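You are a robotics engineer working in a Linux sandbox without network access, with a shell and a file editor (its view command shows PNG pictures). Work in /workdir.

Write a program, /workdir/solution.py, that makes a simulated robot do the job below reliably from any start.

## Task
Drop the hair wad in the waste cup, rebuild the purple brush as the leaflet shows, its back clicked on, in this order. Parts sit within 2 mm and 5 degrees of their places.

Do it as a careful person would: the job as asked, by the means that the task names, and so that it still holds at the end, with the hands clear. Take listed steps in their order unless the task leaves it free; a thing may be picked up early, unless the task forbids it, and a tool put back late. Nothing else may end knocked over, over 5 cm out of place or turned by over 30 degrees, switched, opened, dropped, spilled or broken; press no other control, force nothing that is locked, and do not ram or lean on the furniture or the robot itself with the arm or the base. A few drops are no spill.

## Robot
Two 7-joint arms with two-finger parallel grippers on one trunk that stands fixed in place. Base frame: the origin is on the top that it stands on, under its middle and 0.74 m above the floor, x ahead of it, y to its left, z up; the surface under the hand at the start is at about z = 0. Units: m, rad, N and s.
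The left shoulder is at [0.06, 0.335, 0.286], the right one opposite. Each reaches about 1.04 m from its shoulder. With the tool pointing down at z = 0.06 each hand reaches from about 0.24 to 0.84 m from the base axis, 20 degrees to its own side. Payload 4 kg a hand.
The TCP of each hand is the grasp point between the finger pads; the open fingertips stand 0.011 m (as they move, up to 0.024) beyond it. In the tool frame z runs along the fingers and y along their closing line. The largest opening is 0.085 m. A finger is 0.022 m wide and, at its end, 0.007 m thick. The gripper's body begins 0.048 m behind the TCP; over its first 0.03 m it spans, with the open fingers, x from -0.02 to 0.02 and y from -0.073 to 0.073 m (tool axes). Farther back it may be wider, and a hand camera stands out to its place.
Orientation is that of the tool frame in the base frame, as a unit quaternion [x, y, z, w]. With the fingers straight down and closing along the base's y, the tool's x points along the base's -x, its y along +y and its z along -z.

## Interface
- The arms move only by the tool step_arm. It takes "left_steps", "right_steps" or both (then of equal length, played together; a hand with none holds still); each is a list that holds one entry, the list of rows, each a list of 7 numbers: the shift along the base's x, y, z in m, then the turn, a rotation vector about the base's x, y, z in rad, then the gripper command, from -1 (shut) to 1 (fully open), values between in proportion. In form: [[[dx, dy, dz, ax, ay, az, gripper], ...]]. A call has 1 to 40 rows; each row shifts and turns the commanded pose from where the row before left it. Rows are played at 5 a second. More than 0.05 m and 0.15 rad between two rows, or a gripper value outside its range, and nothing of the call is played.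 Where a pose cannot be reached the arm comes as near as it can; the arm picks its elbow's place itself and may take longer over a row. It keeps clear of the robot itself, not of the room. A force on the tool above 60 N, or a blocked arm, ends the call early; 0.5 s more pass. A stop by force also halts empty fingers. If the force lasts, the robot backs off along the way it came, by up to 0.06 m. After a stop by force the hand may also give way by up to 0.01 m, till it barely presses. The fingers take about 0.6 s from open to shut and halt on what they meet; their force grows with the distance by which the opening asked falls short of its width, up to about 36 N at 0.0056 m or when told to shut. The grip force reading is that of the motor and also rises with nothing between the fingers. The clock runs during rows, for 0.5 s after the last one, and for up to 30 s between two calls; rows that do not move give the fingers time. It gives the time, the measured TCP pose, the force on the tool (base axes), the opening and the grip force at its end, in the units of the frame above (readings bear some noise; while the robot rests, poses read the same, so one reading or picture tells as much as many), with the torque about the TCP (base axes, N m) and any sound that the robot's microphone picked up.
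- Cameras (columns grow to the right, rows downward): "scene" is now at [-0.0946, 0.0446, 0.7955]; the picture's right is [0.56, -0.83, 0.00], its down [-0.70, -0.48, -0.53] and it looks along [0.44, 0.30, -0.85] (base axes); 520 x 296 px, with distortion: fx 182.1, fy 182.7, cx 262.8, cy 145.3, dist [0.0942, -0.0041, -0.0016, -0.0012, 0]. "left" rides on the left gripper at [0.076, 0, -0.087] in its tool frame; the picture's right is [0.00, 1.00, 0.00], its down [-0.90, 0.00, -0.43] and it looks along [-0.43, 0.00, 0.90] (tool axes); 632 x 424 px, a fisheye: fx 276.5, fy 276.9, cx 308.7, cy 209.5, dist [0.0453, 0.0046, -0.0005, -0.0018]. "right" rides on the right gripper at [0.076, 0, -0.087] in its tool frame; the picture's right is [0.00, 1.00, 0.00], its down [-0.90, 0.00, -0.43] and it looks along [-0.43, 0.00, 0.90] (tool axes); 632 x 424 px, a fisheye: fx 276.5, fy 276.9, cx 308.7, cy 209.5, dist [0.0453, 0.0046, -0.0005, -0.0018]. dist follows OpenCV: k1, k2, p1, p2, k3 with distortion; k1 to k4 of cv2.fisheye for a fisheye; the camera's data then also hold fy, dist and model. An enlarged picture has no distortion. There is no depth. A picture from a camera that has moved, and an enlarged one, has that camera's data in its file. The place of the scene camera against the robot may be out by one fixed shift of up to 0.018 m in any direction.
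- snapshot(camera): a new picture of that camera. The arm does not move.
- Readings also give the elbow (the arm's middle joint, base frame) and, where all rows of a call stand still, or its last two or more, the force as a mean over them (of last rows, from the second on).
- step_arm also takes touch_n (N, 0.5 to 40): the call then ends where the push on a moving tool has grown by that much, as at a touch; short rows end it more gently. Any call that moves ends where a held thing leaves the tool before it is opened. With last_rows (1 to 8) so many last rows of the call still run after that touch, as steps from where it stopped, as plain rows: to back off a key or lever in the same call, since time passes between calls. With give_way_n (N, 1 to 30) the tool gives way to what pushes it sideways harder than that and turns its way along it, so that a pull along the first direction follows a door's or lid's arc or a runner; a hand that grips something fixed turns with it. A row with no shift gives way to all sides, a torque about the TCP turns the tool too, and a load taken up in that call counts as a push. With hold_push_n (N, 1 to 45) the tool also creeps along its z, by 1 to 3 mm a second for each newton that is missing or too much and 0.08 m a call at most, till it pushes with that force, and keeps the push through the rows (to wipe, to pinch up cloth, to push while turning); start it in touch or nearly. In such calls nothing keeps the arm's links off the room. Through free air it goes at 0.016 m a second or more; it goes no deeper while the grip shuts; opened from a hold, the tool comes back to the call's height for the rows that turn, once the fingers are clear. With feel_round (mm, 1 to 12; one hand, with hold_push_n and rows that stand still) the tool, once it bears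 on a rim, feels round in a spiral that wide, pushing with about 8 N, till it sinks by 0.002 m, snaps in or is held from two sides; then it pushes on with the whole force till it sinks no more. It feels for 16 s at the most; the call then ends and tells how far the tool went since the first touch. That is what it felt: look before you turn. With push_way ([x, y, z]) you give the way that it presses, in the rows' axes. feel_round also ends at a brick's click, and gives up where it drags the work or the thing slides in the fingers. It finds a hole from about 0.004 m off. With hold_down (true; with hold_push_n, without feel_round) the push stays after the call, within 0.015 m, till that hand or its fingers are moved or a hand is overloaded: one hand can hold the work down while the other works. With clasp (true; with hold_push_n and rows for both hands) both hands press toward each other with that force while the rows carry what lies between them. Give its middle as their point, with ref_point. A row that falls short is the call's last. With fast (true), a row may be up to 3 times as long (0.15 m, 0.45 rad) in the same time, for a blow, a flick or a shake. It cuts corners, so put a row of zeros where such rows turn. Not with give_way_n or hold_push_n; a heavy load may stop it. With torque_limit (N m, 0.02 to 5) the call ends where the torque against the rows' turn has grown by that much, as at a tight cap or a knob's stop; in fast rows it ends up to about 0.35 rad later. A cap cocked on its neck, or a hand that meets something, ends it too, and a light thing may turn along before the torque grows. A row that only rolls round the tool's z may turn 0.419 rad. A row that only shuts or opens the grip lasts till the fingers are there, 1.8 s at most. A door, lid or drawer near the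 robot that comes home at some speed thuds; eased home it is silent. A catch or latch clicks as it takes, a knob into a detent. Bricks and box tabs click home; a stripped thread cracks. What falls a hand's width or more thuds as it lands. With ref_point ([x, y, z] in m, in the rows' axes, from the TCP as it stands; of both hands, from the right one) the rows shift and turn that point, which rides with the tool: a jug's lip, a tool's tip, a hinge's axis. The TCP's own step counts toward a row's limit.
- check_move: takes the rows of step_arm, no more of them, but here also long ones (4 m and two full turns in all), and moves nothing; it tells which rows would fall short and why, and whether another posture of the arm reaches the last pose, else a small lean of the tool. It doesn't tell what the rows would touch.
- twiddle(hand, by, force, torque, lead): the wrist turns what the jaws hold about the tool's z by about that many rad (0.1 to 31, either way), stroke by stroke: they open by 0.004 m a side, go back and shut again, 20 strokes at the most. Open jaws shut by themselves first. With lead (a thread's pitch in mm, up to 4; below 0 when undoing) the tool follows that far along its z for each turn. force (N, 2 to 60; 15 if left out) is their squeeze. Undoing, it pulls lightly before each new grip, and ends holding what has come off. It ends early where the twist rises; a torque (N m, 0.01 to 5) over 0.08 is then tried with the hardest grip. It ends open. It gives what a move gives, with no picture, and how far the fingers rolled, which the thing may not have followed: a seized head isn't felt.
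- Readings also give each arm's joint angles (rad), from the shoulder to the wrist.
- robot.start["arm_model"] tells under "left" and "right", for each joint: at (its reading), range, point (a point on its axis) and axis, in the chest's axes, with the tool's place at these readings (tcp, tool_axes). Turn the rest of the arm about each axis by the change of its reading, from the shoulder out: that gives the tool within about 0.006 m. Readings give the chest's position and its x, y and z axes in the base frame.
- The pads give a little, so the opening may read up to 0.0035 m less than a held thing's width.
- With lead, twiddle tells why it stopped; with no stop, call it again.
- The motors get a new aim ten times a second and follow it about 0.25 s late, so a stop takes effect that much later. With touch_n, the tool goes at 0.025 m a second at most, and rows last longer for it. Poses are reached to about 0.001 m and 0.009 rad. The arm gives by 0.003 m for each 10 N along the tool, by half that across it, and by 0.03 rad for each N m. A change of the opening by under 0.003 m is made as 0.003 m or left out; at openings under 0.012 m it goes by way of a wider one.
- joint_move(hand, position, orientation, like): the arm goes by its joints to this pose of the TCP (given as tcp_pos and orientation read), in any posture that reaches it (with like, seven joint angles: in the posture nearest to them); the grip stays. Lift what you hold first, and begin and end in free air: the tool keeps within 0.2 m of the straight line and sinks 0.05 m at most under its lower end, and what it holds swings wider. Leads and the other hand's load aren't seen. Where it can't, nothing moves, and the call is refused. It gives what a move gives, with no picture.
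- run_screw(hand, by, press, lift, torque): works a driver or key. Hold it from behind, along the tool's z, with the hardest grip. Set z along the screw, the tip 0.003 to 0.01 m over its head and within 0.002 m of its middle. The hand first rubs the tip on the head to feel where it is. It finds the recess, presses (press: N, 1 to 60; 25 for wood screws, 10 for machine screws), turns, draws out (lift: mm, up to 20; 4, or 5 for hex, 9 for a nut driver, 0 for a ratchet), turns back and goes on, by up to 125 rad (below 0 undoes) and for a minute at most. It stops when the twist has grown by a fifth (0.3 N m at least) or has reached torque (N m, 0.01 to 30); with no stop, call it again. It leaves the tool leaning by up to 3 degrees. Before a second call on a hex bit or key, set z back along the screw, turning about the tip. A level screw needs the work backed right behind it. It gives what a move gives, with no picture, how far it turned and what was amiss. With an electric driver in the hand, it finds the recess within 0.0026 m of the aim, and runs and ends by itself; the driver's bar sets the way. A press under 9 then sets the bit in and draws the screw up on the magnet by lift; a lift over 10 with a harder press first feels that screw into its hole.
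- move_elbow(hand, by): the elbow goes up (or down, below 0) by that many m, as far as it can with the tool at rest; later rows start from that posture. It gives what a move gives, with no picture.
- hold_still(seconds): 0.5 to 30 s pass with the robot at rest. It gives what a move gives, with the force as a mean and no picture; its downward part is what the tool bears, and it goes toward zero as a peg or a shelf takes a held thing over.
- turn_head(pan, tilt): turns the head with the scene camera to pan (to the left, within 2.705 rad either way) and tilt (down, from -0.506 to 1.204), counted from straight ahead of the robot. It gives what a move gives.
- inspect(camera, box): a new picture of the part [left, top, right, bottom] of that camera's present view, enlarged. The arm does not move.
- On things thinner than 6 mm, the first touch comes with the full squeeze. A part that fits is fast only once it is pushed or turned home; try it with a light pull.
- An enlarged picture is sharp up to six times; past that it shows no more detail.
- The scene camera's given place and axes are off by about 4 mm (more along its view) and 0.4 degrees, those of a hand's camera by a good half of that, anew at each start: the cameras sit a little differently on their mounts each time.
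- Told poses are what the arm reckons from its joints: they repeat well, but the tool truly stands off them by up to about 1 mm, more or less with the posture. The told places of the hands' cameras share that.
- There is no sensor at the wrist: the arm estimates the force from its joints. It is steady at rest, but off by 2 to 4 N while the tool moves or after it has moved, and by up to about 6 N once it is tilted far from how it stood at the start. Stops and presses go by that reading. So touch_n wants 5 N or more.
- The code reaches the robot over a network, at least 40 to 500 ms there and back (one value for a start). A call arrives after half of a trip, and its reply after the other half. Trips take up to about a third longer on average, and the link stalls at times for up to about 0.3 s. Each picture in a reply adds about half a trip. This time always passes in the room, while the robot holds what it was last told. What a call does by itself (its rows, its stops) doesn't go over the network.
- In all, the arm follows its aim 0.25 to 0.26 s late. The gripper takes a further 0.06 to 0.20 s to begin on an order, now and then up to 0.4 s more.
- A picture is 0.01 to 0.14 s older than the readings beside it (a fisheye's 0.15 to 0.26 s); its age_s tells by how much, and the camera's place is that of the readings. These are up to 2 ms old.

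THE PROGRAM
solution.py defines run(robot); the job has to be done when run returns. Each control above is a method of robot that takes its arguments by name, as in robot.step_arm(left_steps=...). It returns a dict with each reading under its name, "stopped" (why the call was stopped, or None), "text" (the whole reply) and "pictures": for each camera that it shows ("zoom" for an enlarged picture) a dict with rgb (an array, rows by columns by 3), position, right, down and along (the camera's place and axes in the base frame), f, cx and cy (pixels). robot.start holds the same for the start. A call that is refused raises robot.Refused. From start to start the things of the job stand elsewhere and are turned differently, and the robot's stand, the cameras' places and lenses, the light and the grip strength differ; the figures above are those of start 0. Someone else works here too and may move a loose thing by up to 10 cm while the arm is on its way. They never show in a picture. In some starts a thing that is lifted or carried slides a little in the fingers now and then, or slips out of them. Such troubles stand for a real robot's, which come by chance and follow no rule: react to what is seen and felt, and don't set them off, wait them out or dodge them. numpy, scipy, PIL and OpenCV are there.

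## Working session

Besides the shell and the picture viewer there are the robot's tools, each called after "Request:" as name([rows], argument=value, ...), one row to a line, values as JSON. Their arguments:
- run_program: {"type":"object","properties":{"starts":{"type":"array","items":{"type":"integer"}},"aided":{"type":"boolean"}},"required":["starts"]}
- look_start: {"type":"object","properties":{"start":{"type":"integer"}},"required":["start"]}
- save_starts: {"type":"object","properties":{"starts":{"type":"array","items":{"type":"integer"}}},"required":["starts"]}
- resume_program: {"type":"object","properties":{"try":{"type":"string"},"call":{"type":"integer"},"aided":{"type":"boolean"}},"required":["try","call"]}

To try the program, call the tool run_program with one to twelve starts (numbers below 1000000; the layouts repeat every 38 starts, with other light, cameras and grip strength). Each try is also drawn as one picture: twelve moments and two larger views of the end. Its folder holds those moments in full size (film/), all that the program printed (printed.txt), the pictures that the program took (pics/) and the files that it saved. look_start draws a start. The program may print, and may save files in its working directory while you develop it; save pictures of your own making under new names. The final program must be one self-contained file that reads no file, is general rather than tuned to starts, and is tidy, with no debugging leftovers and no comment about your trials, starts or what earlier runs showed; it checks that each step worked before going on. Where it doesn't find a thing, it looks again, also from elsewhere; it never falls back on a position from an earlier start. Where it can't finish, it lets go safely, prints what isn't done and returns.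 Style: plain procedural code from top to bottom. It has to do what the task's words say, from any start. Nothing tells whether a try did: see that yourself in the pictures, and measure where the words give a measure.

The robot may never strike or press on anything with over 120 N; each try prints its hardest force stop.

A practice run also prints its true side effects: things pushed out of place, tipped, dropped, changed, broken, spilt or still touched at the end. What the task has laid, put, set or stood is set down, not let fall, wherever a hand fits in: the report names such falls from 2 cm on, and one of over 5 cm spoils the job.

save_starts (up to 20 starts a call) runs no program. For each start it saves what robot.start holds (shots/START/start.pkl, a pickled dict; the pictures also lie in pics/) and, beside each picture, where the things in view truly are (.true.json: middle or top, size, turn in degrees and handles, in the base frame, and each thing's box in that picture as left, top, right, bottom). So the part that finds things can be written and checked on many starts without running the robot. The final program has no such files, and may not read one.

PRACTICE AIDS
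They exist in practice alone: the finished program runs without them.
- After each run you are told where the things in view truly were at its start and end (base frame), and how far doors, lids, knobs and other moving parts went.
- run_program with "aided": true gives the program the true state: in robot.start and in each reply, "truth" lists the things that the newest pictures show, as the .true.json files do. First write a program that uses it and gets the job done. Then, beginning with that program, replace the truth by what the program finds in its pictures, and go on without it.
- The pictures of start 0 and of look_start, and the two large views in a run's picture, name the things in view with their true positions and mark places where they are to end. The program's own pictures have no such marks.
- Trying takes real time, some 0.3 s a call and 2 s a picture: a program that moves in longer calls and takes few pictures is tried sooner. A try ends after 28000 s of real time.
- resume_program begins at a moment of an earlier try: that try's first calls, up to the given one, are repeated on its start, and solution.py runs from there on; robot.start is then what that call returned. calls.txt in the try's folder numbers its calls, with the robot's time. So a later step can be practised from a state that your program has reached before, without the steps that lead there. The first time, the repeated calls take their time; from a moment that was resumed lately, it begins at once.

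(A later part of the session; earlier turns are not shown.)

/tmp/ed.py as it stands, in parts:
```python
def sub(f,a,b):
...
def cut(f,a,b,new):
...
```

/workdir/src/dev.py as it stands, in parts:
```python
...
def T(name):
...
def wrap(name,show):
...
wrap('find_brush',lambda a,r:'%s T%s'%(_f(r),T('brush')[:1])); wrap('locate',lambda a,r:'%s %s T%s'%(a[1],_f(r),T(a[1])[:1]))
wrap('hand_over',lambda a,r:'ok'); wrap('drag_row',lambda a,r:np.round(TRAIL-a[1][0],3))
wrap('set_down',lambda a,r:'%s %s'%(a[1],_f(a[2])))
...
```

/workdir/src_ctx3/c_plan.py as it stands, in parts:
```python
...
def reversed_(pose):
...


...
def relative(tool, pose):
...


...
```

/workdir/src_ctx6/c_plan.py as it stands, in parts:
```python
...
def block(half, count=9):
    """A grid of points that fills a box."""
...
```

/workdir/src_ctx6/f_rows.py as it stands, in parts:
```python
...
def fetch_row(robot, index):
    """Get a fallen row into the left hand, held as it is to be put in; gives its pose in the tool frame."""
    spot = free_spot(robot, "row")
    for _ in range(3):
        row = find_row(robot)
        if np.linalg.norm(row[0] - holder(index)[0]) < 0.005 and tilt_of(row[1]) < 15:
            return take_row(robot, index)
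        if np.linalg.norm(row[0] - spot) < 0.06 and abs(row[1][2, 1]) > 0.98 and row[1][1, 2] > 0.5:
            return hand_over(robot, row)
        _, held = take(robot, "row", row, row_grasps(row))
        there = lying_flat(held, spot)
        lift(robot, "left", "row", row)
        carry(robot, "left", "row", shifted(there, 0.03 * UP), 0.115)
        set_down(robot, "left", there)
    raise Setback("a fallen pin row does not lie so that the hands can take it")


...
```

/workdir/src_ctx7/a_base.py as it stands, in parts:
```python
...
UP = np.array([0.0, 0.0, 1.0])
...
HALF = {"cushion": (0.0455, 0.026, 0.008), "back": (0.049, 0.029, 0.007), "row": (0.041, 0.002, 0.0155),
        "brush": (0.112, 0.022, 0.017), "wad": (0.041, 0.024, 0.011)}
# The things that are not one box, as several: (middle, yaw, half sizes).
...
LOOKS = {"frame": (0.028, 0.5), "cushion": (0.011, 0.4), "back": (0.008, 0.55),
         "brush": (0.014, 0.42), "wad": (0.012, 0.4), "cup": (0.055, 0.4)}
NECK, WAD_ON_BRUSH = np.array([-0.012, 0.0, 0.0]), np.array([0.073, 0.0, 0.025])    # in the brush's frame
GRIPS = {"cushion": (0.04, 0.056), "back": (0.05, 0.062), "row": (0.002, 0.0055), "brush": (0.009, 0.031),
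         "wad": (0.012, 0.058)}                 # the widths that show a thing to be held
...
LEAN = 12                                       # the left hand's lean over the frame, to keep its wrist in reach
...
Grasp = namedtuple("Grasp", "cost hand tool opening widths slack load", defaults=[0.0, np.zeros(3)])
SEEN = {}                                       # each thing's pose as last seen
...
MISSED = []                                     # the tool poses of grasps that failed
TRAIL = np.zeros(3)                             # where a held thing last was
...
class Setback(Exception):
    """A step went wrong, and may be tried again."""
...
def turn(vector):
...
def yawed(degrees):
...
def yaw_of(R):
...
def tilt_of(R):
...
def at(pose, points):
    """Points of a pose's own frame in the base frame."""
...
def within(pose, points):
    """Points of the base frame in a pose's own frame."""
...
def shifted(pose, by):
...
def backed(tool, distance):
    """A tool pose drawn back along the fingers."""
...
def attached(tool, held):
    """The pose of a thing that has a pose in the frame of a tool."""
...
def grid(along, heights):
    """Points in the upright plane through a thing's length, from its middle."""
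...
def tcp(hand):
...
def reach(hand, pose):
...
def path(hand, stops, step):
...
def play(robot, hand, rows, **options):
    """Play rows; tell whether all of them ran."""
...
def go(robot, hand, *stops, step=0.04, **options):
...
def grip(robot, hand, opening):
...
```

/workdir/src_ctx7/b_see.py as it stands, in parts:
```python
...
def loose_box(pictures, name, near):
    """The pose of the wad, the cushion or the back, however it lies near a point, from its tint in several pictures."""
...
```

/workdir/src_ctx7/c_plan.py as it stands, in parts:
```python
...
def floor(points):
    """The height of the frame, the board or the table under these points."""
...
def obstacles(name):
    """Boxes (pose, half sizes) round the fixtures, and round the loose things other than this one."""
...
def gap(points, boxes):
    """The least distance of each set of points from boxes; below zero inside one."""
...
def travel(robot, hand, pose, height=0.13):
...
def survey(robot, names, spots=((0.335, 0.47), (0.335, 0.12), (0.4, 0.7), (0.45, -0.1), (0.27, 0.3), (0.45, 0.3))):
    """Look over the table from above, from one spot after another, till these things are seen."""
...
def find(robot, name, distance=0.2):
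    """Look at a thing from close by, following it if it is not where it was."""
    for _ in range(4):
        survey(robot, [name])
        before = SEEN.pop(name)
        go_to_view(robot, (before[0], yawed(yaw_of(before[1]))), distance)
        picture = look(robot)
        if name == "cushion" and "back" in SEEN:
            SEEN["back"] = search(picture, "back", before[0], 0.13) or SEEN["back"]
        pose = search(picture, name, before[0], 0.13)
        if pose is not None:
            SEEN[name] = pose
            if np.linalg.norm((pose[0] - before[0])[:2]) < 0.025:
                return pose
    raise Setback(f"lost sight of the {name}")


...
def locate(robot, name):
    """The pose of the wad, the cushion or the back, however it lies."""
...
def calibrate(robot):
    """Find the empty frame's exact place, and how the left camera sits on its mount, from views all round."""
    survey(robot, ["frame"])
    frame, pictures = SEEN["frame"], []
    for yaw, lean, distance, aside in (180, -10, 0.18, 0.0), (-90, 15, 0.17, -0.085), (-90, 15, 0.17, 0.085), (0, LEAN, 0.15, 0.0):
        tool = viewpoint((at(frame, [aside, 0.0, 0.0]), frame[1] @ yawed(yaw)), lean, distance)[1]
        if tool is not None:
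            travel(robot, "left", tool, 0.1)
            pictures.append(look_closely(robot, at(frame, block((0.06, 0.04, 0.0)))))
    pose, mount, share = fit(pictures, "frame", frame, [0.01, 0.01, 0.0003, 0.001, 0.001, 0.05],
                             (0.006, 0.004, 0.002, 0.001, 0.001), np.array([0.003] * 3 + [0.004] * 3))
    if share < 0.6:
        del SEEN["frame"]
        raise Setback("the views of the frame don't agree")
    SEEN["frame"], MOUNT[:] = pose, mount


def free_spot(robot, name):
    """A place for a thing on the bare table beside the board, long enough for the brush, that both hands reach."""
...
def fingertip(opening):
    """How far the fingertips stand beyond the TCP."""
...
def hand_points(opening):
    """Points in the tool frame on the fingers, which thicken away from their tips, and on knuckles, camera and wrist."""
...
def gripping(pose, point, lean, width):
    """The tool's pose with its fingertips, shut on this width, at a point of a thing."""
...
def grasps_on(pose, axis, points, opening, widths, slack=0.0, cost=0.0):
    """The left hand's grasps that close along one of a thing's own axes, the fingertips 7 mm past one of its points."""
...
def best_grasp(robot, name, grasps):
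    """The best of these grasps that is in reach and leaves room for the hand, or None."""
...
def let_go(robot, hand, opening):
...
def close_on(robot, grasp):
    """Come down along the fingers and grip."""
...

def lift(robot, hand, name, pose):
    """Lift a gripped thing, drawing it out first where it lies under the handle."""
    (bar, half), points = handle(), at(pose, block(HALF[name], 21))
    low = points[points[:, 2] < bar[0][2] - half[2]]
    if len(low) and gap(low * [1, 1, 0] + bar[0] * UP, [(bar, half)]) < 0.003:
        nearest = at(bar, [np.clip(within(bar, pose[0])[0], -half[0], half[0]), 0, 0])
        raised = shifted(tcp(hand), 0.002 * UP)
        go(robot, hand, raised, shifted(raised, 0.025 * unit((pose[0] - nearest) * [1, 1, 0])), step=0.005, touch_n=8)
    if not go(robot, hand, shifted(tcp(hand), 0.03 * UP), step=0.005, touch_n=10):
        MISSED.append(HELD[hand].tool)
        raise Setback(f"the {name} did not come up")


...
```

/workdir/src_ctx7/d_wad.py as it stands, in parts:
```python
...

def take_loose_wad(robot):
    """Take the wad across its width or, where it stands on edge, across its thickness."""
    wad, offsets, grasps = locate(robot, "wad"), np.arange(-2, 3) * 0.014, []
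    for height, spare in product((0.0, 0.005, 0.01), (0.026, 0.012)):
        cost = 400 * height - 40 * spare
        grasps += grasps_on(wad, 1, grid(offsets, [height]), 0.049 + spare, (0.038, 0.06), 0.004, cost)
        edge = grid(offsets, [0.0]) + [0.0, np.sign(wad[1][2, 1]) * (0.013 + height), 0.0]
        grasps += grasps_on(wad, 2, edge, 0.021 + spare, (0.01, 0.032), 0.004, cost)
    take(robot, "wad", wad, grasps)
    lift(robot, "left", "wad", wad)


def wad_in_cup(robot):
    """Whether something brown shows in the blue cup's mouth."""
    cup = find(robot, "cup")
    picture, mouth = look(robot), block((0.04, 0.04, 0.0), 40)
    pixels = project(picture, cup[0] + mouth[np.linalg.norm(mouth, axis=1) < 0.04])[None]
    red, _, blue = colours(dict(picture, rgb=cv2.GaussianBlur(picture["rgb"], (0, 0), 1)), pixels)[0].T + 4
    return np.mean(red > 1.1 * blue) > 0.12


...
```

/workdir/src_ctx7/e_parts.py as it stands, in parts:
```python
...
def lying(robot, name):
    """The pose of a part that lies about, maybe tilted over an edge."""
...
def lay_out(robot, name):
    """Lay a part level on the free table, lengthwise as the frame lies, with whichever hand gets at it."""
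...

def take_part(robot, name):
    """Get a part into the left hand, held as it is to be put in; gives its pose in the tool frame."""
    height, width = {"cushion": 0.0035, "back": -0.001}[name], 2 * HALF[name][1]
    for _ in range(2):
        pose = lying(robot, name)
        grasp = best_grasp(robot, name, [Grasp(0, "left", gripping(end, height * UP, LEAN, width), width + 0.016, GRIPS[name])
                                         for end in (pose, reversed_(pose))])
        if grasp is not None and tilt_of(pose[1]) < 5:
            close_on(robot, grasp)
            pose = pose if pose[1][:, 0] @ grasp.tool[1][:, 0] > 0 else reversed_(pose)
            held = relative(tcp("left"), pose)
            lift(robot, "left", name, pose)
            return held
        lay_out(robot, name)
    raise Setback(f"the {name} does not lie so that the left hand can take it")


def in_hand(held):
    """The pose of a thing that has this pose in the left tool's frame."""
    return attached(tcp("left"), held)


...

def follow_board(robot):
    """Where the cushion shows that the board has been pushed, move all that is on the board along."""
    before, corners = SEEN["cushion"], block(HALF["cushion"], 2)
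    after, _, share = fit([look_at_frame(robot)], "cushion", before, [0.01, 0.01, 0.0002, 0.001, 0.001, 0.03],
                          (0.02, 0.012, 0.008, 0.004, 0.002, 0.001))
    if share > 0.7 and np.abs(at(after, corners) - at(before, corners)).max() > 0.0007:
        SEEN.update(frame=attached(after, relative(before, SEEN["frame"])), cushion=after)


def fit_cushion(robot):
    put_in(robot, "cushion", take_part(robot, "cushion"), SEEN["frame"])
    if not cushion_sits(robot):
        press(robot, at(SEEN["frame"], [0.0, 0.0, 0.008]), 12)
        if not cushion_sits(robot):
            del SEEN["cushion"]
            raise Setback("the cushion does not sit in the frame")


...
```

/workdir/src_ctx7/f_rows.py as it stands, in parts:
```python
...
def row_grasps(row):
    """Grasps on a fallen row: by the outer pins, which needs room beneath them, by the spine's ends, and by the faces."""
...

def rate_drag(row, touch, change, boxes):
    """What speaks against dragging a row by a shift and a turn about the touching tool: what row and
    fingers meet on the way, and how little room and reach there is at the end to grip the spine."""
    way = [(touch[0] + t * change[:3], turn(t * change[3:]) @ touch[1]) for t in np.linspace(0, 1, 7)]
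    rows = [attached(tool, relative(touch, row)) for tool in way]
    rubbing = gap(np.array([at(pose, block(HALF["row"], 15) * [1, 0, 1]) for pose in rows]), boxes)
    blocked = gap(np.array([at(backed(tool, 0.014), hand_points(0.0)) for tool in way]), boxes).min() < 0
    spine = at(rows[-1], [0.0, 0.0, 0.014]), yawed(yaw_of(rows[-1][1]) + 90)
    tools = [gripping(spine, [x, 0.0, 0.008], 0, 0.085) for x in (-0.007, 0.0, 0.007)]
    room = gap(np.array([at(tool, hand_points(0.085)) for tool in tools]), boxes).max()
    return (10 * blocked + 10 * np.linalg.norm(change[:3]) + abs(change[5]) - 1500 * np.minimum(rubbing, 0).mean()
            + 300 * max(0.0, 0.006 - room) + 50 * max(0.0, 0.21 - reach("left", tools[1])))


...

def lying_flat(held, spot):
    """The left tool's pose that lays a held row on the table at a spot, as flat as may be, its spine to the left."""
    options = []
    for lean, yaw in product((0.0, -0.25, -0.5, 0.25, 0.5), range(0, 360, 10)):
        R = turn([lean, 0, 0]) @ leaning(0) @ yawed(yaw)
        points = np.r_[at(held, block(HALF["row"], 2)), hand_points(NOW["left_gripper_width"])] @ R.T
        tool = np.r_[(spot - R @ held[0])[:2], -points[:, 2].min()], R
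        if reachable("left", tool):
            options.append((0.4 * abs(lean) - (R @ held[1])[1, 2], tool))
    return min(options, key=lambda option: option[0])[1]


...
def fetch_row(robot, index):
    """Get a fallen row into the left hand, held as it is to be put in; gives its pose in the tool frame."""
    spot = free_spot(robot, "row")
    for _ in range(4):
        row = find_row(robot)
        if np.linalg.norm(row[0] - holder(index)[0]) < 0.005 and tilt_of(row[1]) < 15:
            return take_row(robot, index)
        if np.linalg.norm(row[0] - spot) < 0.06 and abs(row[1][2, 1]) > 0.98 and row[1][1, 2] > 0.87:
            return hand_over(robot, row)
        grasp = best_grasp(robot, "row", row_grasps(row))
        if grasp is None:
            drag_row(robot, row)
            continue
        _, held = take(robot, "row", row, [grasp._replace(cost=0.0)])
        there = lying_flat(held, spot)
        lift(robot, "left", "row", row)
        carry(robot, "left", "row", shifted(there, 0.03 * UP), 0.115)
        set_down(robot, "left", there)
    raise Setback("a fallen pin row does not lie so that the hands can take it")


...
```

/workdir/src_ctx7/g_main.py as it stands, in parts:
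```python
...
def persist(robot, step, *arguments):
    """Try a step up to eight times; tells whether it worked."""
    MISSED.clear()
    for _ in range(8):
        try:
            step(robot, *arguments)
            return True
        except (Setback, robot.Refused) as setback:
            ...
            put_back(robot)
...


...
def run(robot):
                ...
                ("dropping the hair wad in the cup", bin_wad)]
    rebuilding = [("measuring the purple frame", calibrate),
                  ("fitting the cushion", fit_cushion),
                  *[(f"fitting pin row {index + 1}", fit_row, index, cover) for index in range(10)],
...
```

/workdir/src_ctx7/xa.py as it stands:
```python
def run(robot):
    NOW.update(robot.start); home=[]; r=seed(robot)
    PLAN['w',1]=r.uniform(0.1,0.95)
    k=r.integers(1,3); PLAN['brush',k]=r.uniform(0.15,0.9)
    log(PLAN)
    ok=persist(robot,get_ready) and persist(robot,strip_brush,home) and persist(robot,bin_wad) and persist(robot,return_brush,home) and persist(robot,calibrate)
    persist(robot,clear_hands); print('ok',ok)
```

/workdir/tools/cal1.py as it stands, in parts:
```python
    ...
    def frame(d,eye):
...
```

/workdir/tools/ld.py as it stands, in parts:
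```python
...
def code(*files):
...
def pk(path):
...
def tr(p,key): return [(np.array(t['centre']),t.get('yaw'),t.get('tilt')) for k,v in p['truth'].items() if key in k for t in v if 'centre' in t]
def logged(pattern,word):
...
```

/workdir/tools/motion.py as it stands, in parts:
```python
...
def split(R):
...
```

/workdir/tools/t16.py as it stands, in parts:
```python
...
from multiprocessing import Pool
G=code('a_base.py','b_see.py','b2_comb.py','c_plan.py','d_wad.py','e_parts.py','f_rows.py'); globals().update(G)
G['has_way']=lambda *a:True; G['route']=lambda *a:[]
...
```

View /workdir/view/a.png

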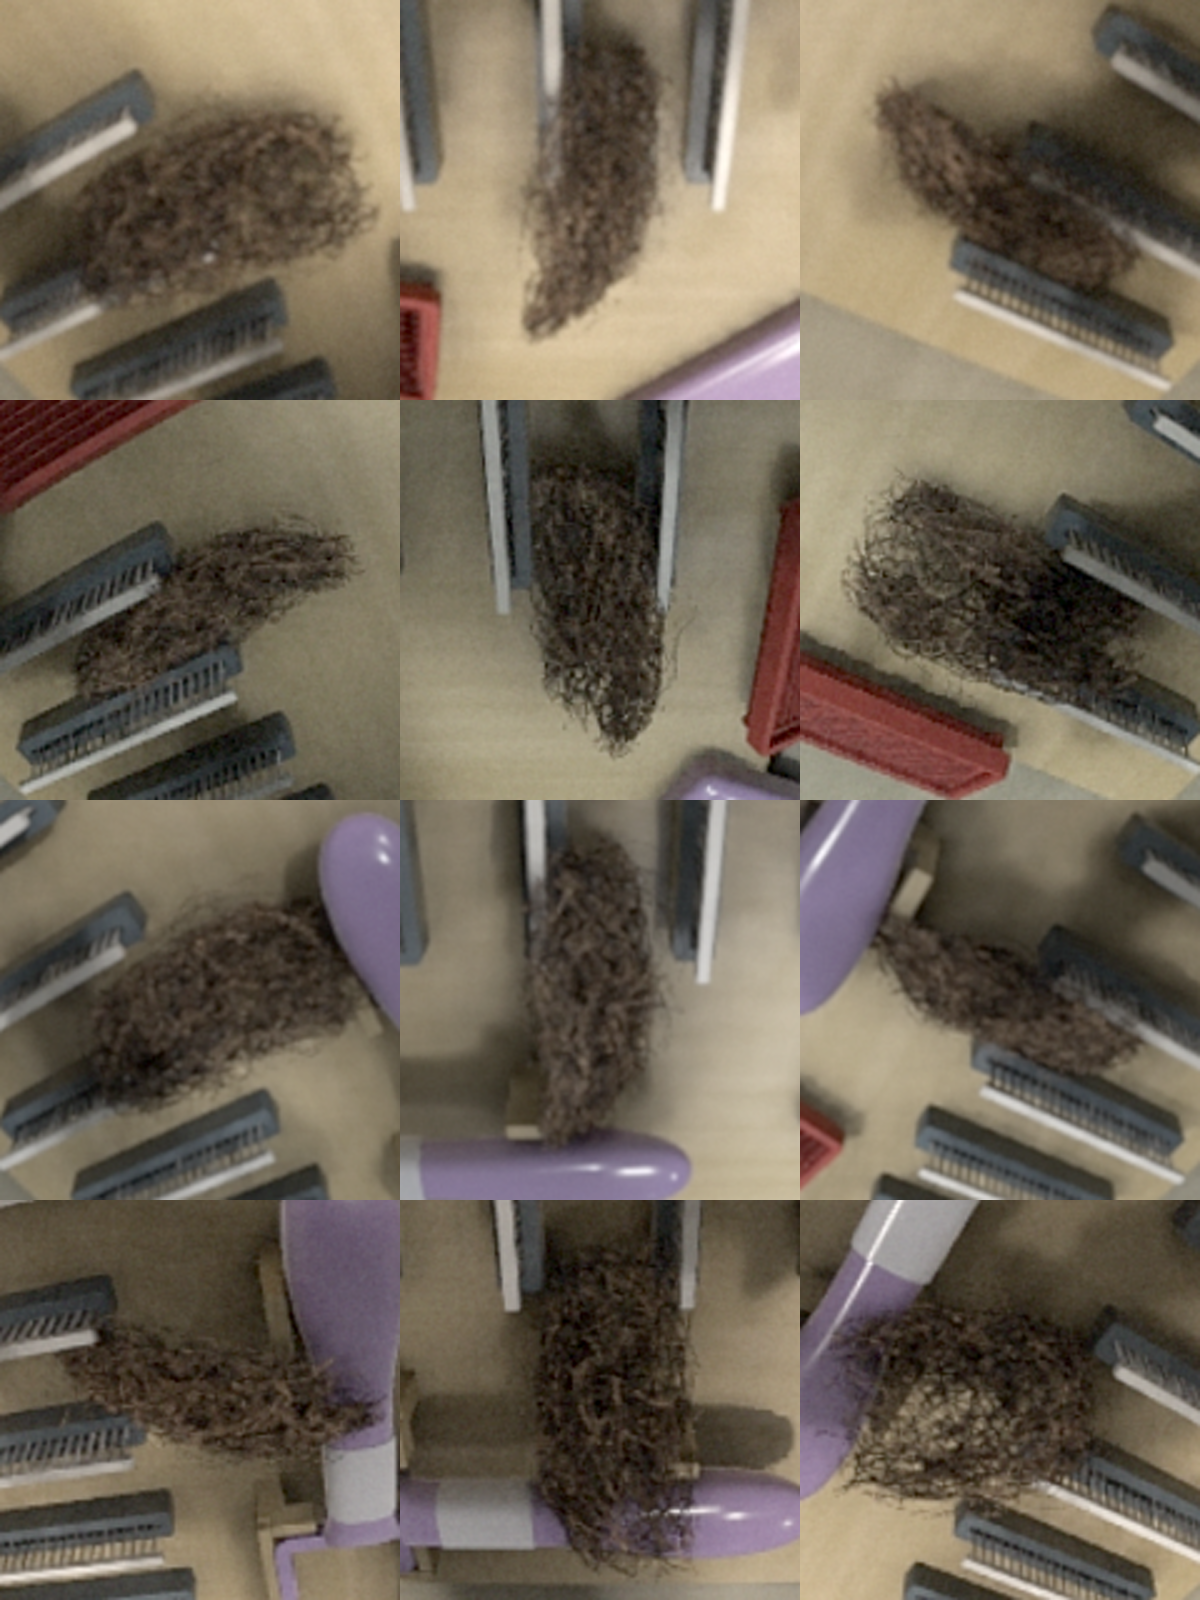

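```bash
cd /workdir; cat > tools/t21.py <<'E'
import sys,time; sys.path.insert(0,'/workdir/tools')
from ld import *
G=code('a_base.py','b_see.py','b2_comb.py','c_plan.py'); globals().update(G)
cases=[]
for d,n,l in logged('runs/034*','locate'):
    ns=sorted(int(os.path.basename(f)[1:-4]) for f in glob.glob(d+'/p*.pkl')); cases.append((d[5:],l.split()[3],[m for m in ns if m<=n][-3:]))
for half in eval(sys.argv[1]):
  HALF['wad']=half; print(half)
  for i in [0,1,4,7,11,12,13,19,20,21,24,25,28]:
    d,name,ns=cases[i]
    ps=[pk(f'runs/{d}/p{n:03d}.pkl') for n in ns]; T=tr(ps[-1],'wad')[0]; SEEN.update(ps[-1]['seen'])
    pose=loose_box(ps,'wad',np.r_[T[0][:2]+0.008,0.03])
    print(' ',d[4:],ns[-1],np.round((pose[0]-T[0])*1000,1),'yaw %.0f'%((yaw_of(pose[1])-T[1]+90)%180-90),'tilt %.0f'%tilt_of(pose[1]),'pitch %.0f roll %.0f'%tuple(np.degrees(np.arcsin(pose[1][2,:2]))),T[2])
E
python3 tools/t21.py "[(0.04,0.022,0.004),(0.04,0.022,0.002)]"
```

```text
(0.04, 0.022, 0.004)
  start0 99 [-0.1 -1.2  0.1] yaw 1 tilt 15 pitch -3 roll 14 160
  start0 133 [ 0.7 -0.3  1.1] yaw 2 tilt 9 pitch 8 roll 2 170
  start10 120 [ 1.   2.4 -4.9] yaw 2 tilt 10 pitch -10 roll -3 2
  start10 207 [ 0.4  1.1 -5.2] yaw 1 tilt 8 pitch -8 roll -1 3
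  start12 125 [ 4.2 -0.8 -6.4] yaw -2 tilt 82 pitch 13 roll 75 62
  start16 121 [ 3.8  2.1 -3.7] yaw -2 tilt 46 pitch -7 roll -45 126
  start2 120 [ 1.4  1.3 -6.4] yaw -3 tilt 11 pitch -4 roll 10 3
  start2 267 [ 1.6  0.3 -5.9] yaw -3 tilt 10 pitch 8 roll 6 2
  start22 94 [ 0.8  3.2 -6.7] yaw -3 tilt 50 pitch 4 roll -50 64
  start25 144 [ -1.1  -1.3 -15. ] yaw 15 tilt 53 pitch 44 roll 24 55
  start25 231 [  0.1  -0.8 -11.9] yaw 5 tilt 36 pitch -36 roll -7 41
  start4 120 [ 3.7 -0.9 -8.2] yaw -4 tilt 2 pitch 2 roll 1 2
  start4 212 [ 1.5  0.6 -7.4] yaw -1 tilt 2 pitch 2 roll -0 3
(0.04, 0.022, 0.002)
  start0 99 [ 0.3 -1.3  0.8] yaw 2 tilt 12 pitch -5 roll 11 160
  start0 133 [ 1.5 -0.4  1.3] yaw 3 tilt 3 pitch 3 roll -0 170
  start10 120 [ 1.6  2.6 -4.8] yaw 2 tilt 5 pitch -5 roll -0 2
  start10 207 [ 0.3  1.4 -5.9] yaw 1 tilt 8 pitch 7 roll 3 3
  start12 125 [  5.9   1.5 -10.3] yaw 7 tilt 41 pitch 1 roll -41 62
  start16 121 [ 5.7  2.1 -3.4] yaw -1 tilt 41 pitch 7 roll 40 126
  start2 120 [ 2.1  1.2 -6.9] yaw -3 tilt 6 pitch -1 roll 6 3
  start2 267 [ 1.5  0.2 -5.8] yaw -3 tilt 8 pitch -7 roll -4 2
  start22 94 [-0.5  3.9 -8.7] yaw -1 tilt 41 pitch 3 roll -40 64
  start25 144 [  1.4  -1.1 -12.1] yaw 4 tilt 42 pitch -32 roll -25 55
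  start25 231 [-1.3 -0.8 -8.5] yaw 8 tilt 35 pitch -33 roll -10 41
  start4 120 [ 4.1 -0.5 -7.1] yaw -5 tilt 2 pitch 2 roll -0 2
  start4 212 [ 1.4  0.5 -7.3] yaw -1 tilt 2 pitch 2 roll -1 3
```

```bash
cd /workdir; for s in 0 12 16 22 25; do echo == $s; sed -n '/INJECT wad/,$p' runs/034_start$s/log.txt | grep "close_on\|best_grasp wad\|wad_in_cup\|moved.*wad" | cut -c1-150 | tail -7; done; grep -h "close_on left" runs/026_start*/log.txt | cut -c1-120 | head -40
```

```text
== 0
#195 t386 best_grasp wad of 2220: ('left', 2.5, '[267.4 29.9 23.7] y-26.1 t180.0', 0.038)
#199 t409 close_on left [267.9 29.2 24.4] y-25.9 t179.5 w0.0451 cost 2.5 q[1.1 0.6 0.2]
   moved #206 hair wad [0.24, 0.041, 0.01] [0.233, 0.723, 0.185] 2.0 171
   moved #214 hair wad [0.233, 0.723, 0.185] [0.331, 0.726, 0.026] -3.0 171
#216 t432 wad_in_cup True T[([331, 726, 26], -3.0, 171)]
#225 t448 close_on left [415.2 -31.7 28.8] y0.2 t179.8 w0.0197 cost 1.5 q[ 0.7  0.8 -0.2]
#248 t487 close_on left [294.2 326.0 67.1] y-9.4 t166.5 w0.0197 cost 0.4 q[-0.1  0.5 -0.1]
== 12
#102 t207 wad_in_cup False T[([309, 157, 35], -6.0, 62)]
#126 t243 best_grasp wad of 2220: ('left', 0.5, '[290.9 155.4 59.0] y-4.5 t175.2', 0.01)
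#130 t268 close_on left [291.4 150.6 60.7] y-5.2 t176.1 w0.0156 cost 0.5 q[ 0.7  0.5 -0.1]
   moved #136 hair wad [0.309, 0.157, 0.035] [0.283, 0.725, 0.178] 2.0 100
   moved #144 hair wad [0.283, 0.725, 0.178] [0.331, 0.726, 0.026] 22.0 170
#146 t290 wad_in_cup True T[([331, 726, 26], 22.0, 170)]
#155 t307 close_on left [412.0 -31.0 29.1] y-0.2 t179.6 w0.0196 cost 1.5 q[ 0.8  0.8 -0.1]
== 16
#97 t169 wad_in_cup False T[([307, 142, 30], 5.0, 126)]
#122 t205 best_grasp wad of 2100: ('left', 3.2, '[292.4 135.9 49.5] y-178.3 t167.1', 0.01)
#127 t233 close_on left [292.3 135.5 50.8] y-178.0 t167.1 w0.0165 cost 3.2 q[ 0.8  0.5 -0.1]
   moved #134 hair wad [0.307, 0.142, 0.03] [0.251, 0.722, 0.181] -176.0 102
   moved #142 hair wad [0.251, 0.722, 0.181] [0.331, 0.723, 0.026] 177.0 170
#144 t256 wad_in_cup True T[([331, 723, 26], 177.0, 170)]
#153 t270 close_on left [413.2 -32.4 28.7] y-0.1 t179.7 w0.0195 cost 1.5 q[ 0.7  0.8 -0.1]
== 22
#95 t172 best_grasp wad of 2220: ('left', 0.9, '[334.1 279.1 49.5] y-4.9 t172.0', 0.01)
#99 t191 close_on left [333.7 275.1 50.0] y-5.1 t171.6 w0.0172 cost 0.9 q[0.1 0.5 0.1]
   moved #106 hair wad [0.352, 0.271, 0.036] [0.332, 0.674, 0.186] 4.0 97
   moved #114 hair wad [0.332, 0.674, 0.186] [0.38, 0.678, 0.026] 10.0 171
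#116 t213 wad_in_cup True T[([380, 678, 26], 10.0, 171)]
#125 t228 close_on left [463.3 -80.8 29.1] y0.0 t179.9 w0.0195 cost 1.5 q[0.9 0.9 0.2]
#148 t270 close_on left [350.9 395.0 63.1] y-4.7 t156.1 w0.0208 cost 3.7 q[0.  0.7 0.3]
== 25
#214 t380 wad_in_cup False T[([279, 364, 44], -10.0, 41)]
#232 t408 best_grasp wad of 2520: ('left', 2.8, '[280.7 363.8 41.2] y-1.8 t171.1', 0.038)
#236 t425 close_on left [280.6 364.2 41.8] y-1.7 t171.1 w0.0484 cost 2.8 q[-0.1  0.5  0.2]
   moved #243 hair wad [0.279, 0.364, 0.044] [0.261, 0.723, 0.204] 2.0 41
   moved #251 hair wad [0.261, 0.723, 0.204] [0.329, 0.722, 0.027] 3.0 2
#253 t445 wad_in_cup True T[([329, 722, 27], 3.0, 2)]
#262 t459 close_on left [417.4 -29.4 29.0] y-0.0 t179.6 w0.0195 cost 1.5 q[ 0.8  0.8 -0. ]
#34 t66 close_on left [368.1 542.3 41.6] y-1.6 t179.7 w0.0195 cost 1.5
#55 t106 close_on left [548.0 -79.9 49.0] y-0.2 t179.6 w0.0493 cost 0.0
#84 t148 close_on left [336.4 220.7 39.9] y12.0 t179.9 w0.0182 cost -1.7
#110 t182 close_on left [463.0 -79.4 29.2] y-0.2 t179.4 w0.0195 cost 1.5
#136 t223 close_on left [338.3 181.8 51.9] y0.1 t179.6 w0.0198 cost 0.4
#34 t62 close_on left [248.8 614.3 40.7] y-0.3 t180.0 w0.0264 cost 3.1
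#55 t98 close_on left [497.8 -30.1 48.5] y-0.1 t179.9 w0.0488 cost 0.0
#84 t136 close_on left [293.3 406.7 39.5] y0.7 t179.6 w0.0173 cost -0.5
#190 t270 close_on left [332.9 407.5 72.3] y161.3 t177.8 w0.0148 cost 1.4
#215 t301 close_on left [413.2 -27.8 28.3] y0.1 t179.7 w0.0196 cost 1.5
#230 t321 close_on left [284.9 277.5 42.8] y-2.4 t165.1 w0.0199 cost 3.1
#37 t69 close_on left [298.9 665.8 40.2] y0.0 t179.6 w0.0264 cost 3.1
#63 t110 close_on left [332.3 285.6 47.7] y3.0 t175.8 w0.0191 cost 0.0
#84 t145 close_on left [548.8 -31.5 49.7] y-0.3 t179.9 w0.0488 cost 0.0
#34 t70 close_on left [364.7 547.0 41.0] y11.1 t179.7 w0.0195 cost 1.5
#55 t111 close_on left [547.8 -80.8 49.8] y-0.0 t179.7 w0.0488 cost 0.0
#84 t156 close_on left [345.6 274.5 53.8] y-9.9 t179.3 w0.0158 cost 1.7
#109 t192 close_on left [462.5 -80.4 29.2] y-0.2 t179.9 w0.0195 cost 1.5
#132 t234 close_on left [350.5 431.6 63.9] y-0.4 t153.9 w0.0208 cost 3.0
#34 t64 close_on left [249.6 618.2 41.7] y0.0 t180.0 w0.0301 cost 4.4
#60 t104 close_on left [295.9 489.4 62.2] y-7.7 t162.3 w0.0232 cost 5.2
#81 t140 close_on left [497.9 -28.1 49.6] y0.1 t179.7 w0.0488 cost 0.0
#118 t193 close_on left [291.2 216.3 49.4] y-6.7 t179.5 w0.0496 cost 1.5
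#143 t223 close_on left [412.4 -29.0 28.7] y0.1 t180.0 w0.0195 cost 1.6
#34 t67 close_on left [376.1 574.3 41.0] y178.2 t179.7 w0.0195 cost 1.5
#60 t110 close_on left [329.4 269.3 71.3] y74.1 t164.9 w0.0195 cost 2.6
#81 t148 close_on left [497.3 -28.7 48.3] y0.2 t179.9 w0.0491 cost 0.0
#110 t196 close_on left [297.6 365.2 62.7] y157.2 t150.2 w0.0151 cost 4.5
#34 t62 close_on left [251.9 614.8 41.0] y0.1 t179.7 w0.026 cost 3.1
#55 t92 close_on left [311.7 6.6 29.0] y11.9 t179.9 w0.0196 cost 1.5
#76 t124 close_on left [498.1 -91.2 49.7] y0.0 t179.8 w0.0488 cost 0.0
#125 t204 close_on left [297.9 36.2 44.6] y-30.3 t179.5 w0.026 cost -1.0
#203 t300 close_on left [215.1 158.1 54.5] y44.7 t165.4 w0.0191 cost -1.3
#34 t70 close_on left [248.2 614.7 40.7] y0.2 t179.7 w0.0262 cost 3.1
#60 t114 close_on left [297.3 437.5 61.9] y0.3 t156.5 w0.0201 cost 3.2
#81 t154 close_on left [494.6 -30.7 49.1] y-0.1 t179.7 w0.049 cost 0.0
#34 t61 close_on left [289.2 613.9 40.9] y-0.3 t179.8 w0.0195 cost 1.5
#52 t84 close_on left [292.8 536.1 40.3] y-1.9 t179.7 w0.0195 cost 3.7
#73 t119 close_on left [503.2 -28.8 49.6] y0.2 t179.9 w0.0488 cost 0.0
#34 t67 close_on left [250.3 614.2 41.2] y0.1 t179.9 w0.026 cost 3.1
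```

```bash
cd /workdir; python3 - <<'E'
import sys; sys.path.insert(0,'tools')
from ed import *
sub('a_base.py','"wad": (0.041, 0.024, 0.011)}','"wad": (0.04, 0.022, 0.004)}')
sub('a_base.py','"wad": (0.012, 0.4)','"wad": (0.008, 0.4)')
cut('d_wad.py','def take_loose_wad','def wad_in_cup','''def take_loose_wad(robot):
    """Take the wad, a thin mat, across its width or, where it stands on edge, across its thickness."""
    wad, offsets, grasps = locate(robot, "wad"), np.arange(-2, 3) * 0.012, []
    if tilt_of(wad[1]) < 13:
        wad = wad[0], yawed(yaw_of(wad[1]))
    for height, spare in product((0.0, 0.004), (0.026, 0.013)):
        cost = 400 * height - 40 * spare
        grasps += grasps_on(wad, 1, grid(offsets, [height]), 0.049 + spare, (0.03, 0.06), 0.009, cost)
        edge = grid(offsets, [0.0]) + [0.0, np.sign(wad[1][2, 1]) * (0.012 + height), 0.0]
        grasps += grasps_on(wad, 2, edge, 0.021 + spare, (0.005, 0.032), 0.004, cost)
    take(robot, "wad", wad, grasps)
    lift(robot, "left", "wad", wad)


''')
E
cat tools/ed.py; cat > tools/t22.py <<'E'
# offline: which wad grasp would be chosen
import sys,time; sys.path.insert(0,'/workdir/tools')
from ld import *
G=code('a_base.py','b_see.py','b2_comb.py','c_plan.py','d_wad.py'); globals().update(G)
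cases=[]
for d,n,l in logged('runs/034*','locate'):
    ns=sorted(int(os.path.basename(f)[1:-4]) for f in glob.glob(d+'/p*.pkl')); cases.append((d[5:],l.split()[3],[m for m in ns if m<=n][-3:]))
G['has_way']=lambda *a:True; G['route']=lambda *a:[]; G['lift']=lambda *a:0
def take(robot,name,pose,grasps):
    g=best_grasp(robot,name,grasps)
    print('   ',g and (round(g.cost,1),'tips',np.round(1000*(at(g.tool,[0,0,fingertip(0.049)])-pose[0]),1),'tilt %.0f'%(180-tilt_of(g.tool[1])),g.opening,g.widths))
G['take']=take
for i in [0,1,4,7,11,12,13,19,20,21,24,25,28]:
    d,name,ns=cases[i]
    ps=[pk(f'runs/{d}/p{n:03d}.pkl') for n in ns]; T=tr(ps[-1],'wad')[0]; SEEN.clear(); SEEN.update(ps[-1]['seen'])
    pose=loose_box(ps,'wad',np.r_[T[0][:2]+0.008,0.03]); G['locate']=lambda *a:pose
    print(d[4:],ns[-1],np.round(pose[0]*1000),'%.0f'%tilt_of(pose[1]),T[2],end=''); take_loose_wad(None)
E
python3 tools/t22.py
```

```text
def sub(f,a,b):
    s=open('/workdir/src/'+f).read(); assert s.count(a)==1,(f,a,s.count(a)); open('/workdir/src/'+f,'w').write(s.replace(a,b))
def cut(f,a,b,new):
    s=open('/workdir/src/'+f).read(); assert s.count(a)==1,(f,a,s.count(a)); i=s.index(a); j=s.index(b,i+1) if b else len(s); open('/workdir/src/'+f,'w').write(s[:i]+new+s[j:])
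start0 99 [296.  57.  12.] 15 160    (np.float64(1.1), 'tips', array([ 0.2,  0.6, -2.3]), 'tilt 14', 0.075, (0.03, 0.06))
start0 133 [270.  27.  11.] 9 170    (np.float64(-1.0), 'tips', array([ 0. ,  0. , -6.4]), 'tilt 0', 0.075, (0.03, 0.06))
start10 120 [376.  50.   6.] 10 2    None
start10 207 [369.  52.   6.] 8 3    None
start12 125 [313. 156.  29.] 82 62    (np.float64(1.6), 'tips', array([-21.7,   1.9,  13. ]), 'tilt 17', 0.047, (0.005, 0.032))
start16 121 [311. 144.  26.] 46 126    None
start2 120 [320. 702.  17.] 11 3    (np.float64(0.9), 'tips', array([-12. ,   0.6,  -6.4]), 'tilt 0', 0.075, (0.03, 0.06))
start2 267 [319. 705.  17.] 10 2    (np.float64(0.7), 'tips', array([-11.9,  -1.6,  -6.4]), 'tilt 0', 0.075, (0.03, 0.06))
start22 94 [353. 274.  29.] 50 64    (np.float64(1.4), 'tips', array([-11.2,   5.2,   6.8]), 'tilt 40', 0.047, (0.005, 0.032))
start25 144 [286. 356.  33.] 53 55    (np.float64(2.1), 'tips', array([ 6.9, -5.7,  1.8]), 'tilt 42', 0.034, (0.005, 0.032))
start25 231 [279. 363.  32.] 36 41    (np.float64(0.8), 'tips', array([  8.5,  -0.9, -16. ]), 'tilt 8', 0.062, (0.03, 0.06))
start4 120 [372.  21.   3.] 2 2    (np.float64(1.0), 'tips', array([ 0. ,  0. , -2.4]), 'tilt 0', 0.075, (0.03, 0.06))
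start4 212 [348.  25.   4.] 2 3    (np.float64(0.6), 'tips', array([ 0. ,  0. , -2.4]), 'tilt 0', 0.075, (0.03, 0.06))a_base.py:130: RuntimeWarning: invalid value encountered in divide
```

```bash
cd /workdir; python3 - <<'E'
import sys; sys.path.insert(0,'tools')
from ed import *
cut('d_wad.py','def take_loose_wad','def wad_in_cup','''def take_loose_wad(robot):
    """Take the wad, a thin mat, across its width or, where it stands on edge, by its upper edge."""
    wad, offsets, grasps = locate(robot, "wad"), np.arange(-2, 3) * 0.012, []
    level, roll = (wad[0], yawed(yaw_of(wad[1]))), wad[1][2, 1]
    for height, spare in product((0.0, 0.004), (0.026, 0.013)):
        cost = 400 * height - 40 * spare
        grasps += grasps_on(wad if tilt_of(wad[1]) > 13 else level, 1, grid(offsets, [height]), 0.049 + spare, (0.03, 0.06), 0.009, cost)
        if abs(roll) > 0.55:
            edge = at(wad, grid(offsets, [0.0]) + [0.0, np.sign(roll) * (0.012 + height), 0.0])
            grasps += grasps_on(level, 1, within(level, edge), 0.021 + spare, (0.005, 0.032), 0.004, cost)
    take(robot, "wad", wad, grasps)
    lift(robot, "left", "wad", wad)


''')
cut('f_rows.py','def rate_drag','def lying_flat','')
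cut('f_rows.py','        grasp = best_grasp(robot, "row", row_grasps(row))','        there = lying_flat','''        _, held = take(robot, "row", row, row_grasps(row))
''')
sub('f_rows.py','for _ in range(4):\n        row = find_row','for _ in range(3):\n        row = find_row')
cut('c_plan.py','def take(robot','def lift(','''def rate_drag(name, pose, touch, change, boxes):
    """What speaks against dragging a thing by a shift and a turn about the touching tool: what it and
    the fingers meet on the way, and how little room and reach there is at the end to grip it."""
    way = [(touch[0] + t * change[:3], turn(t * change[3:]) @ touch[1]) for t in np.linspace(0, 1, 7)]
    poses = [attached(tool, relative(touch, pose)) for tool in way]
    rubbing = gap(np.array([at(passed, block(np.subtract(HALF[name], 0.002), 11)) for passed in poses]), boxes)
    blocked = gap(np.array([at(backed(tool, 0.014), hand_points(0.0)) for tool in way]), boxes).min() < 0
    place, yaw = poses[-1][0], yaw_of(poses[-1][1])
    if name == "row":
        place, yaw = at(poses[-1], [0.0, 0.0, 0.014]), yaw + 90
    tools = [gripping((place, yawed(yaw)), [x, 0.0, floor(place) + 0.007 - place[2]], 0, 0.085) for x in (-0.007, 0.0, 0.007)]
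    room = gap(np.array([at(tool, hand_points(0.085)) for tool in tools]), boxes).max()
    return (10 * blocked + 10 * np.linalg.norm(change[:3]) + abs(change[5]) - 1500 * np.minimum(rubbing, 0).mean()
            + 300 * max(0.0, 0.006 - room) + 50 * max(0.0, 0.21 - reach("left", tools[1])))


def drag(robot, name, pose):
    """Drag a thing that can't be gripped where it lies, under the left hand's shut fingertips, to where it can."""
    axes, boxes = np.argsort(HALF[name])[1:], obstacles(name)
    points = np.array(list(product((-0.45, 0.45), np.linspace(-0.73, 0.73, 5)))) @ np.diag(HALF[name])[axes]
    touch = best_grasp(robot, name, [touch for axis in axes for touch in grasps_on(pose, axis, points, 0.0, (0.0, 0.0), 0.016)])
    if touch is not None:
        changes = [np.r_[far * yawed(yaw_of(pose[1]) + way)[:, 0], 0, 0, spin] for far, way, spin in product(
            (0.018, 0.03, 0.05, 0.09), range(0, 360, 30), (0.0, -0.3, 0.3, -0.7, 0.7))]
        change = min(changes, key=lambda change: rate_drag(name, pose, touch.tool, change, boxes))
        MISSED.append(touch.tool)
        grip(robot, "left", 0.0)
        travel(robot, "left", backed(touch.tool, 0.04))
        go(robot, "left", touch.tool, step=0.003, touch_n=6)
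        play(robot, "left", [np.zeros(6)] * 3 + [change / 20] * 20, hold_push_n=3)
        TRAIL[:] = pose[0] + change[:3]
        let_go(robot, "left", 0.0)


def take(robot, name, pose, grasps):
    """Grip a thing with the best of these grasps; gives the hand, and the thing's pose in its tool frame."""
    grasp = best_grasp(robot, name, grasps)
    if grasp is None:
        drag(robot, name, pose)
        raise Setback(f"no room to grip the {name} where it lay")
    close_on(robot, grasp._replace(load=within(grasp.tool, pose[0])))
    return grasp.hand, relative(tcp(grasp.hand), pose)


''')
cut('e_parts.py','def take_part','def in_hand','''def take_part(robot, name, check_frame):
    """Get a part into the left hand, held as it is to be put in; gives its pose in the tool frame.
    The frame's place is checked once the part lies ready."""
    height, width = {"cushion": 0.0035, "back": -0.001}[name], 2 * HALF[name][1]
    for _ in range(2):
        pose = lying(robot, name)
        grasp = best_grasp(robot, name, [Grasp(0, "left", gripping(end, height * UP, LEAN, width), width + 0.016, GRIPS[name])
                                         for end in (pose, reversed_(pose))])
        if grasp is not None and tilt_of(pose[1]) < 5 and pose[0][2] < 0.03:
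            check_frame(robot)
            close_on(robot, grasp)
            pose = pose if pose[1][:, 0] @ grasp.tool[1][:, 0] > 0 else reversed_(pose)
            held = relative(tcp("left"), pose)
            lift(robot, "left", name, pose)
            return held
        lay_out(robot, name)
    raise Setback(f"the {name} does not lie so that the left hand can take it")


''')
sub('e_parts.py','take_part(robot, "cushion")','take_part(robot, "cushion", calibrate)')
sub('e_parts.py','''    follow_board(robot)
    seat = shifted(SEEN["frame"], HALF["back"][2] * UP)
    held = take_part(robot, "back")
''','''    held = take_part(robot, "back", follow_board)
    seat = shifted(SEEN["frame"], HALF["back"][2] * UP)
''')
sub('g_main.py','''[("measuring the purple frame", calibrate),
                  ("fitting the cushion"''','''[("fitting the cushion"''')
sub('g_main.py','up to eight times','up to twelve times'); sub('g_main.py','range(8)','range(12)')
sub('dev.py',"wrap('drag_row',lambda a,r:np.round(TRAIL-a[1][0],3))","wrap('drag',lambda a,r:np.round(TRAIL-a[2][0],3))")
E
grep -n "put_in(robot" src/e_parts.py; python3 tools/t22.py
```

```text
94:def put_in(robot, name, held, seat):
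143:    put_in(robot, "cushion", take_part(robot, "cushion", calibrate), SEEN["frame"])
155:    put_in(robot, "back", held, seat)
start0 99 [296.  57.  12.] 15 160    (np.float64(1.1), 'tips', array([ 0.2,  0.6, -2.3]), 'tilt 14', 0.075, (0.03, 0.06))
start0 133 [270.  27.  11.] 9 170    (np.float64(-1.0), 'tips', array([ 0. ,  0. , -6.4]), 'tilt 0', 0.075, (0.03, 0.06))
start10 120 [376.  50.   6.] 10 2    None
start10 207 [369.  52.   6.] 8 3    None
start12 125 [313. 156.  29.] 82 62    (np.float64(1.1), 'tips', array([-20.8,   1.2,  12.8]), 'tilt 0', 0.047, (0.005, 0.032))
start16 121 [311. 144.  26.] 46 126    (np.float64(1.4), 'tips', array([-22.3,  -9.6,   7.3]), 'tilt 0', 0.047, (0.005, 0.032))
start2 120 [320. 702.  17.] 11 3    (np.float64(0.9), 'tips', array([-12. ,   0.6,  -6.4]), 'tilt 0', 0.075, (0.03, 0.06))
start2 267 [319. 705.  17.] 10 2    (np.float64(0.7), 'tips', array([-11.9,  -1.6,  -6.4]), 'tilt 0', 0.075, (0.03, 0.06))
start22 94 [353. 274.  29.] 50 64    (np.float64(-0.6), 'tips', array([-11.4,   7.8,   5.8]), 'tilt 0', 0.047, (0.005, 0.032))
start25 144 [286. 356.  33.] 53 55    None
start25 231 [279. 363.  32.] 36 41    (np.float64(0.8), 'tips', array([  8.5,  -0.9, -16. ]), 'tilt 8', 0.062, (0.03, 0.06))
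start4 120 [372.  21.   3.] 2 2    (np.float64(1.0), 'tips', array([ 0. ,  0. , -2.4]), 'tilt 0', 0.075, (0.03, 0.06))
start4 212 [348.  25.   4.] 2 3    (np.float64(0.6), 'tips', array([ 0. ,  0. , -2.4]), 'tilt 0', 0.075, (0.03, 0.06))
```

```bash
cd /workdir; python3 - <<'E'
import sys; sys.path.insert(0,'tools')
from ed import *
sub('c_plan.py','''    survey(robot, ["frame"])
    frame, pictures''','''    frame, pictures''')
sub('c_plan.py','''        del SEEN["frame"]
        raise''','''        del SEEN["frame"]
        try:
            survey(robot, ["frame"])
        finally:
            SEEN.setdefault("frame", frame)
        raise''')
E
tools/build.sh g_main.py xdrop.py xa.py dev.py; timeout 300 python3 tools/mock.py 2>&1 | tail -3
```

```text
get_ready: the views of the frame don't agree
get_ready: the views of the frame don't agree
ok False
```

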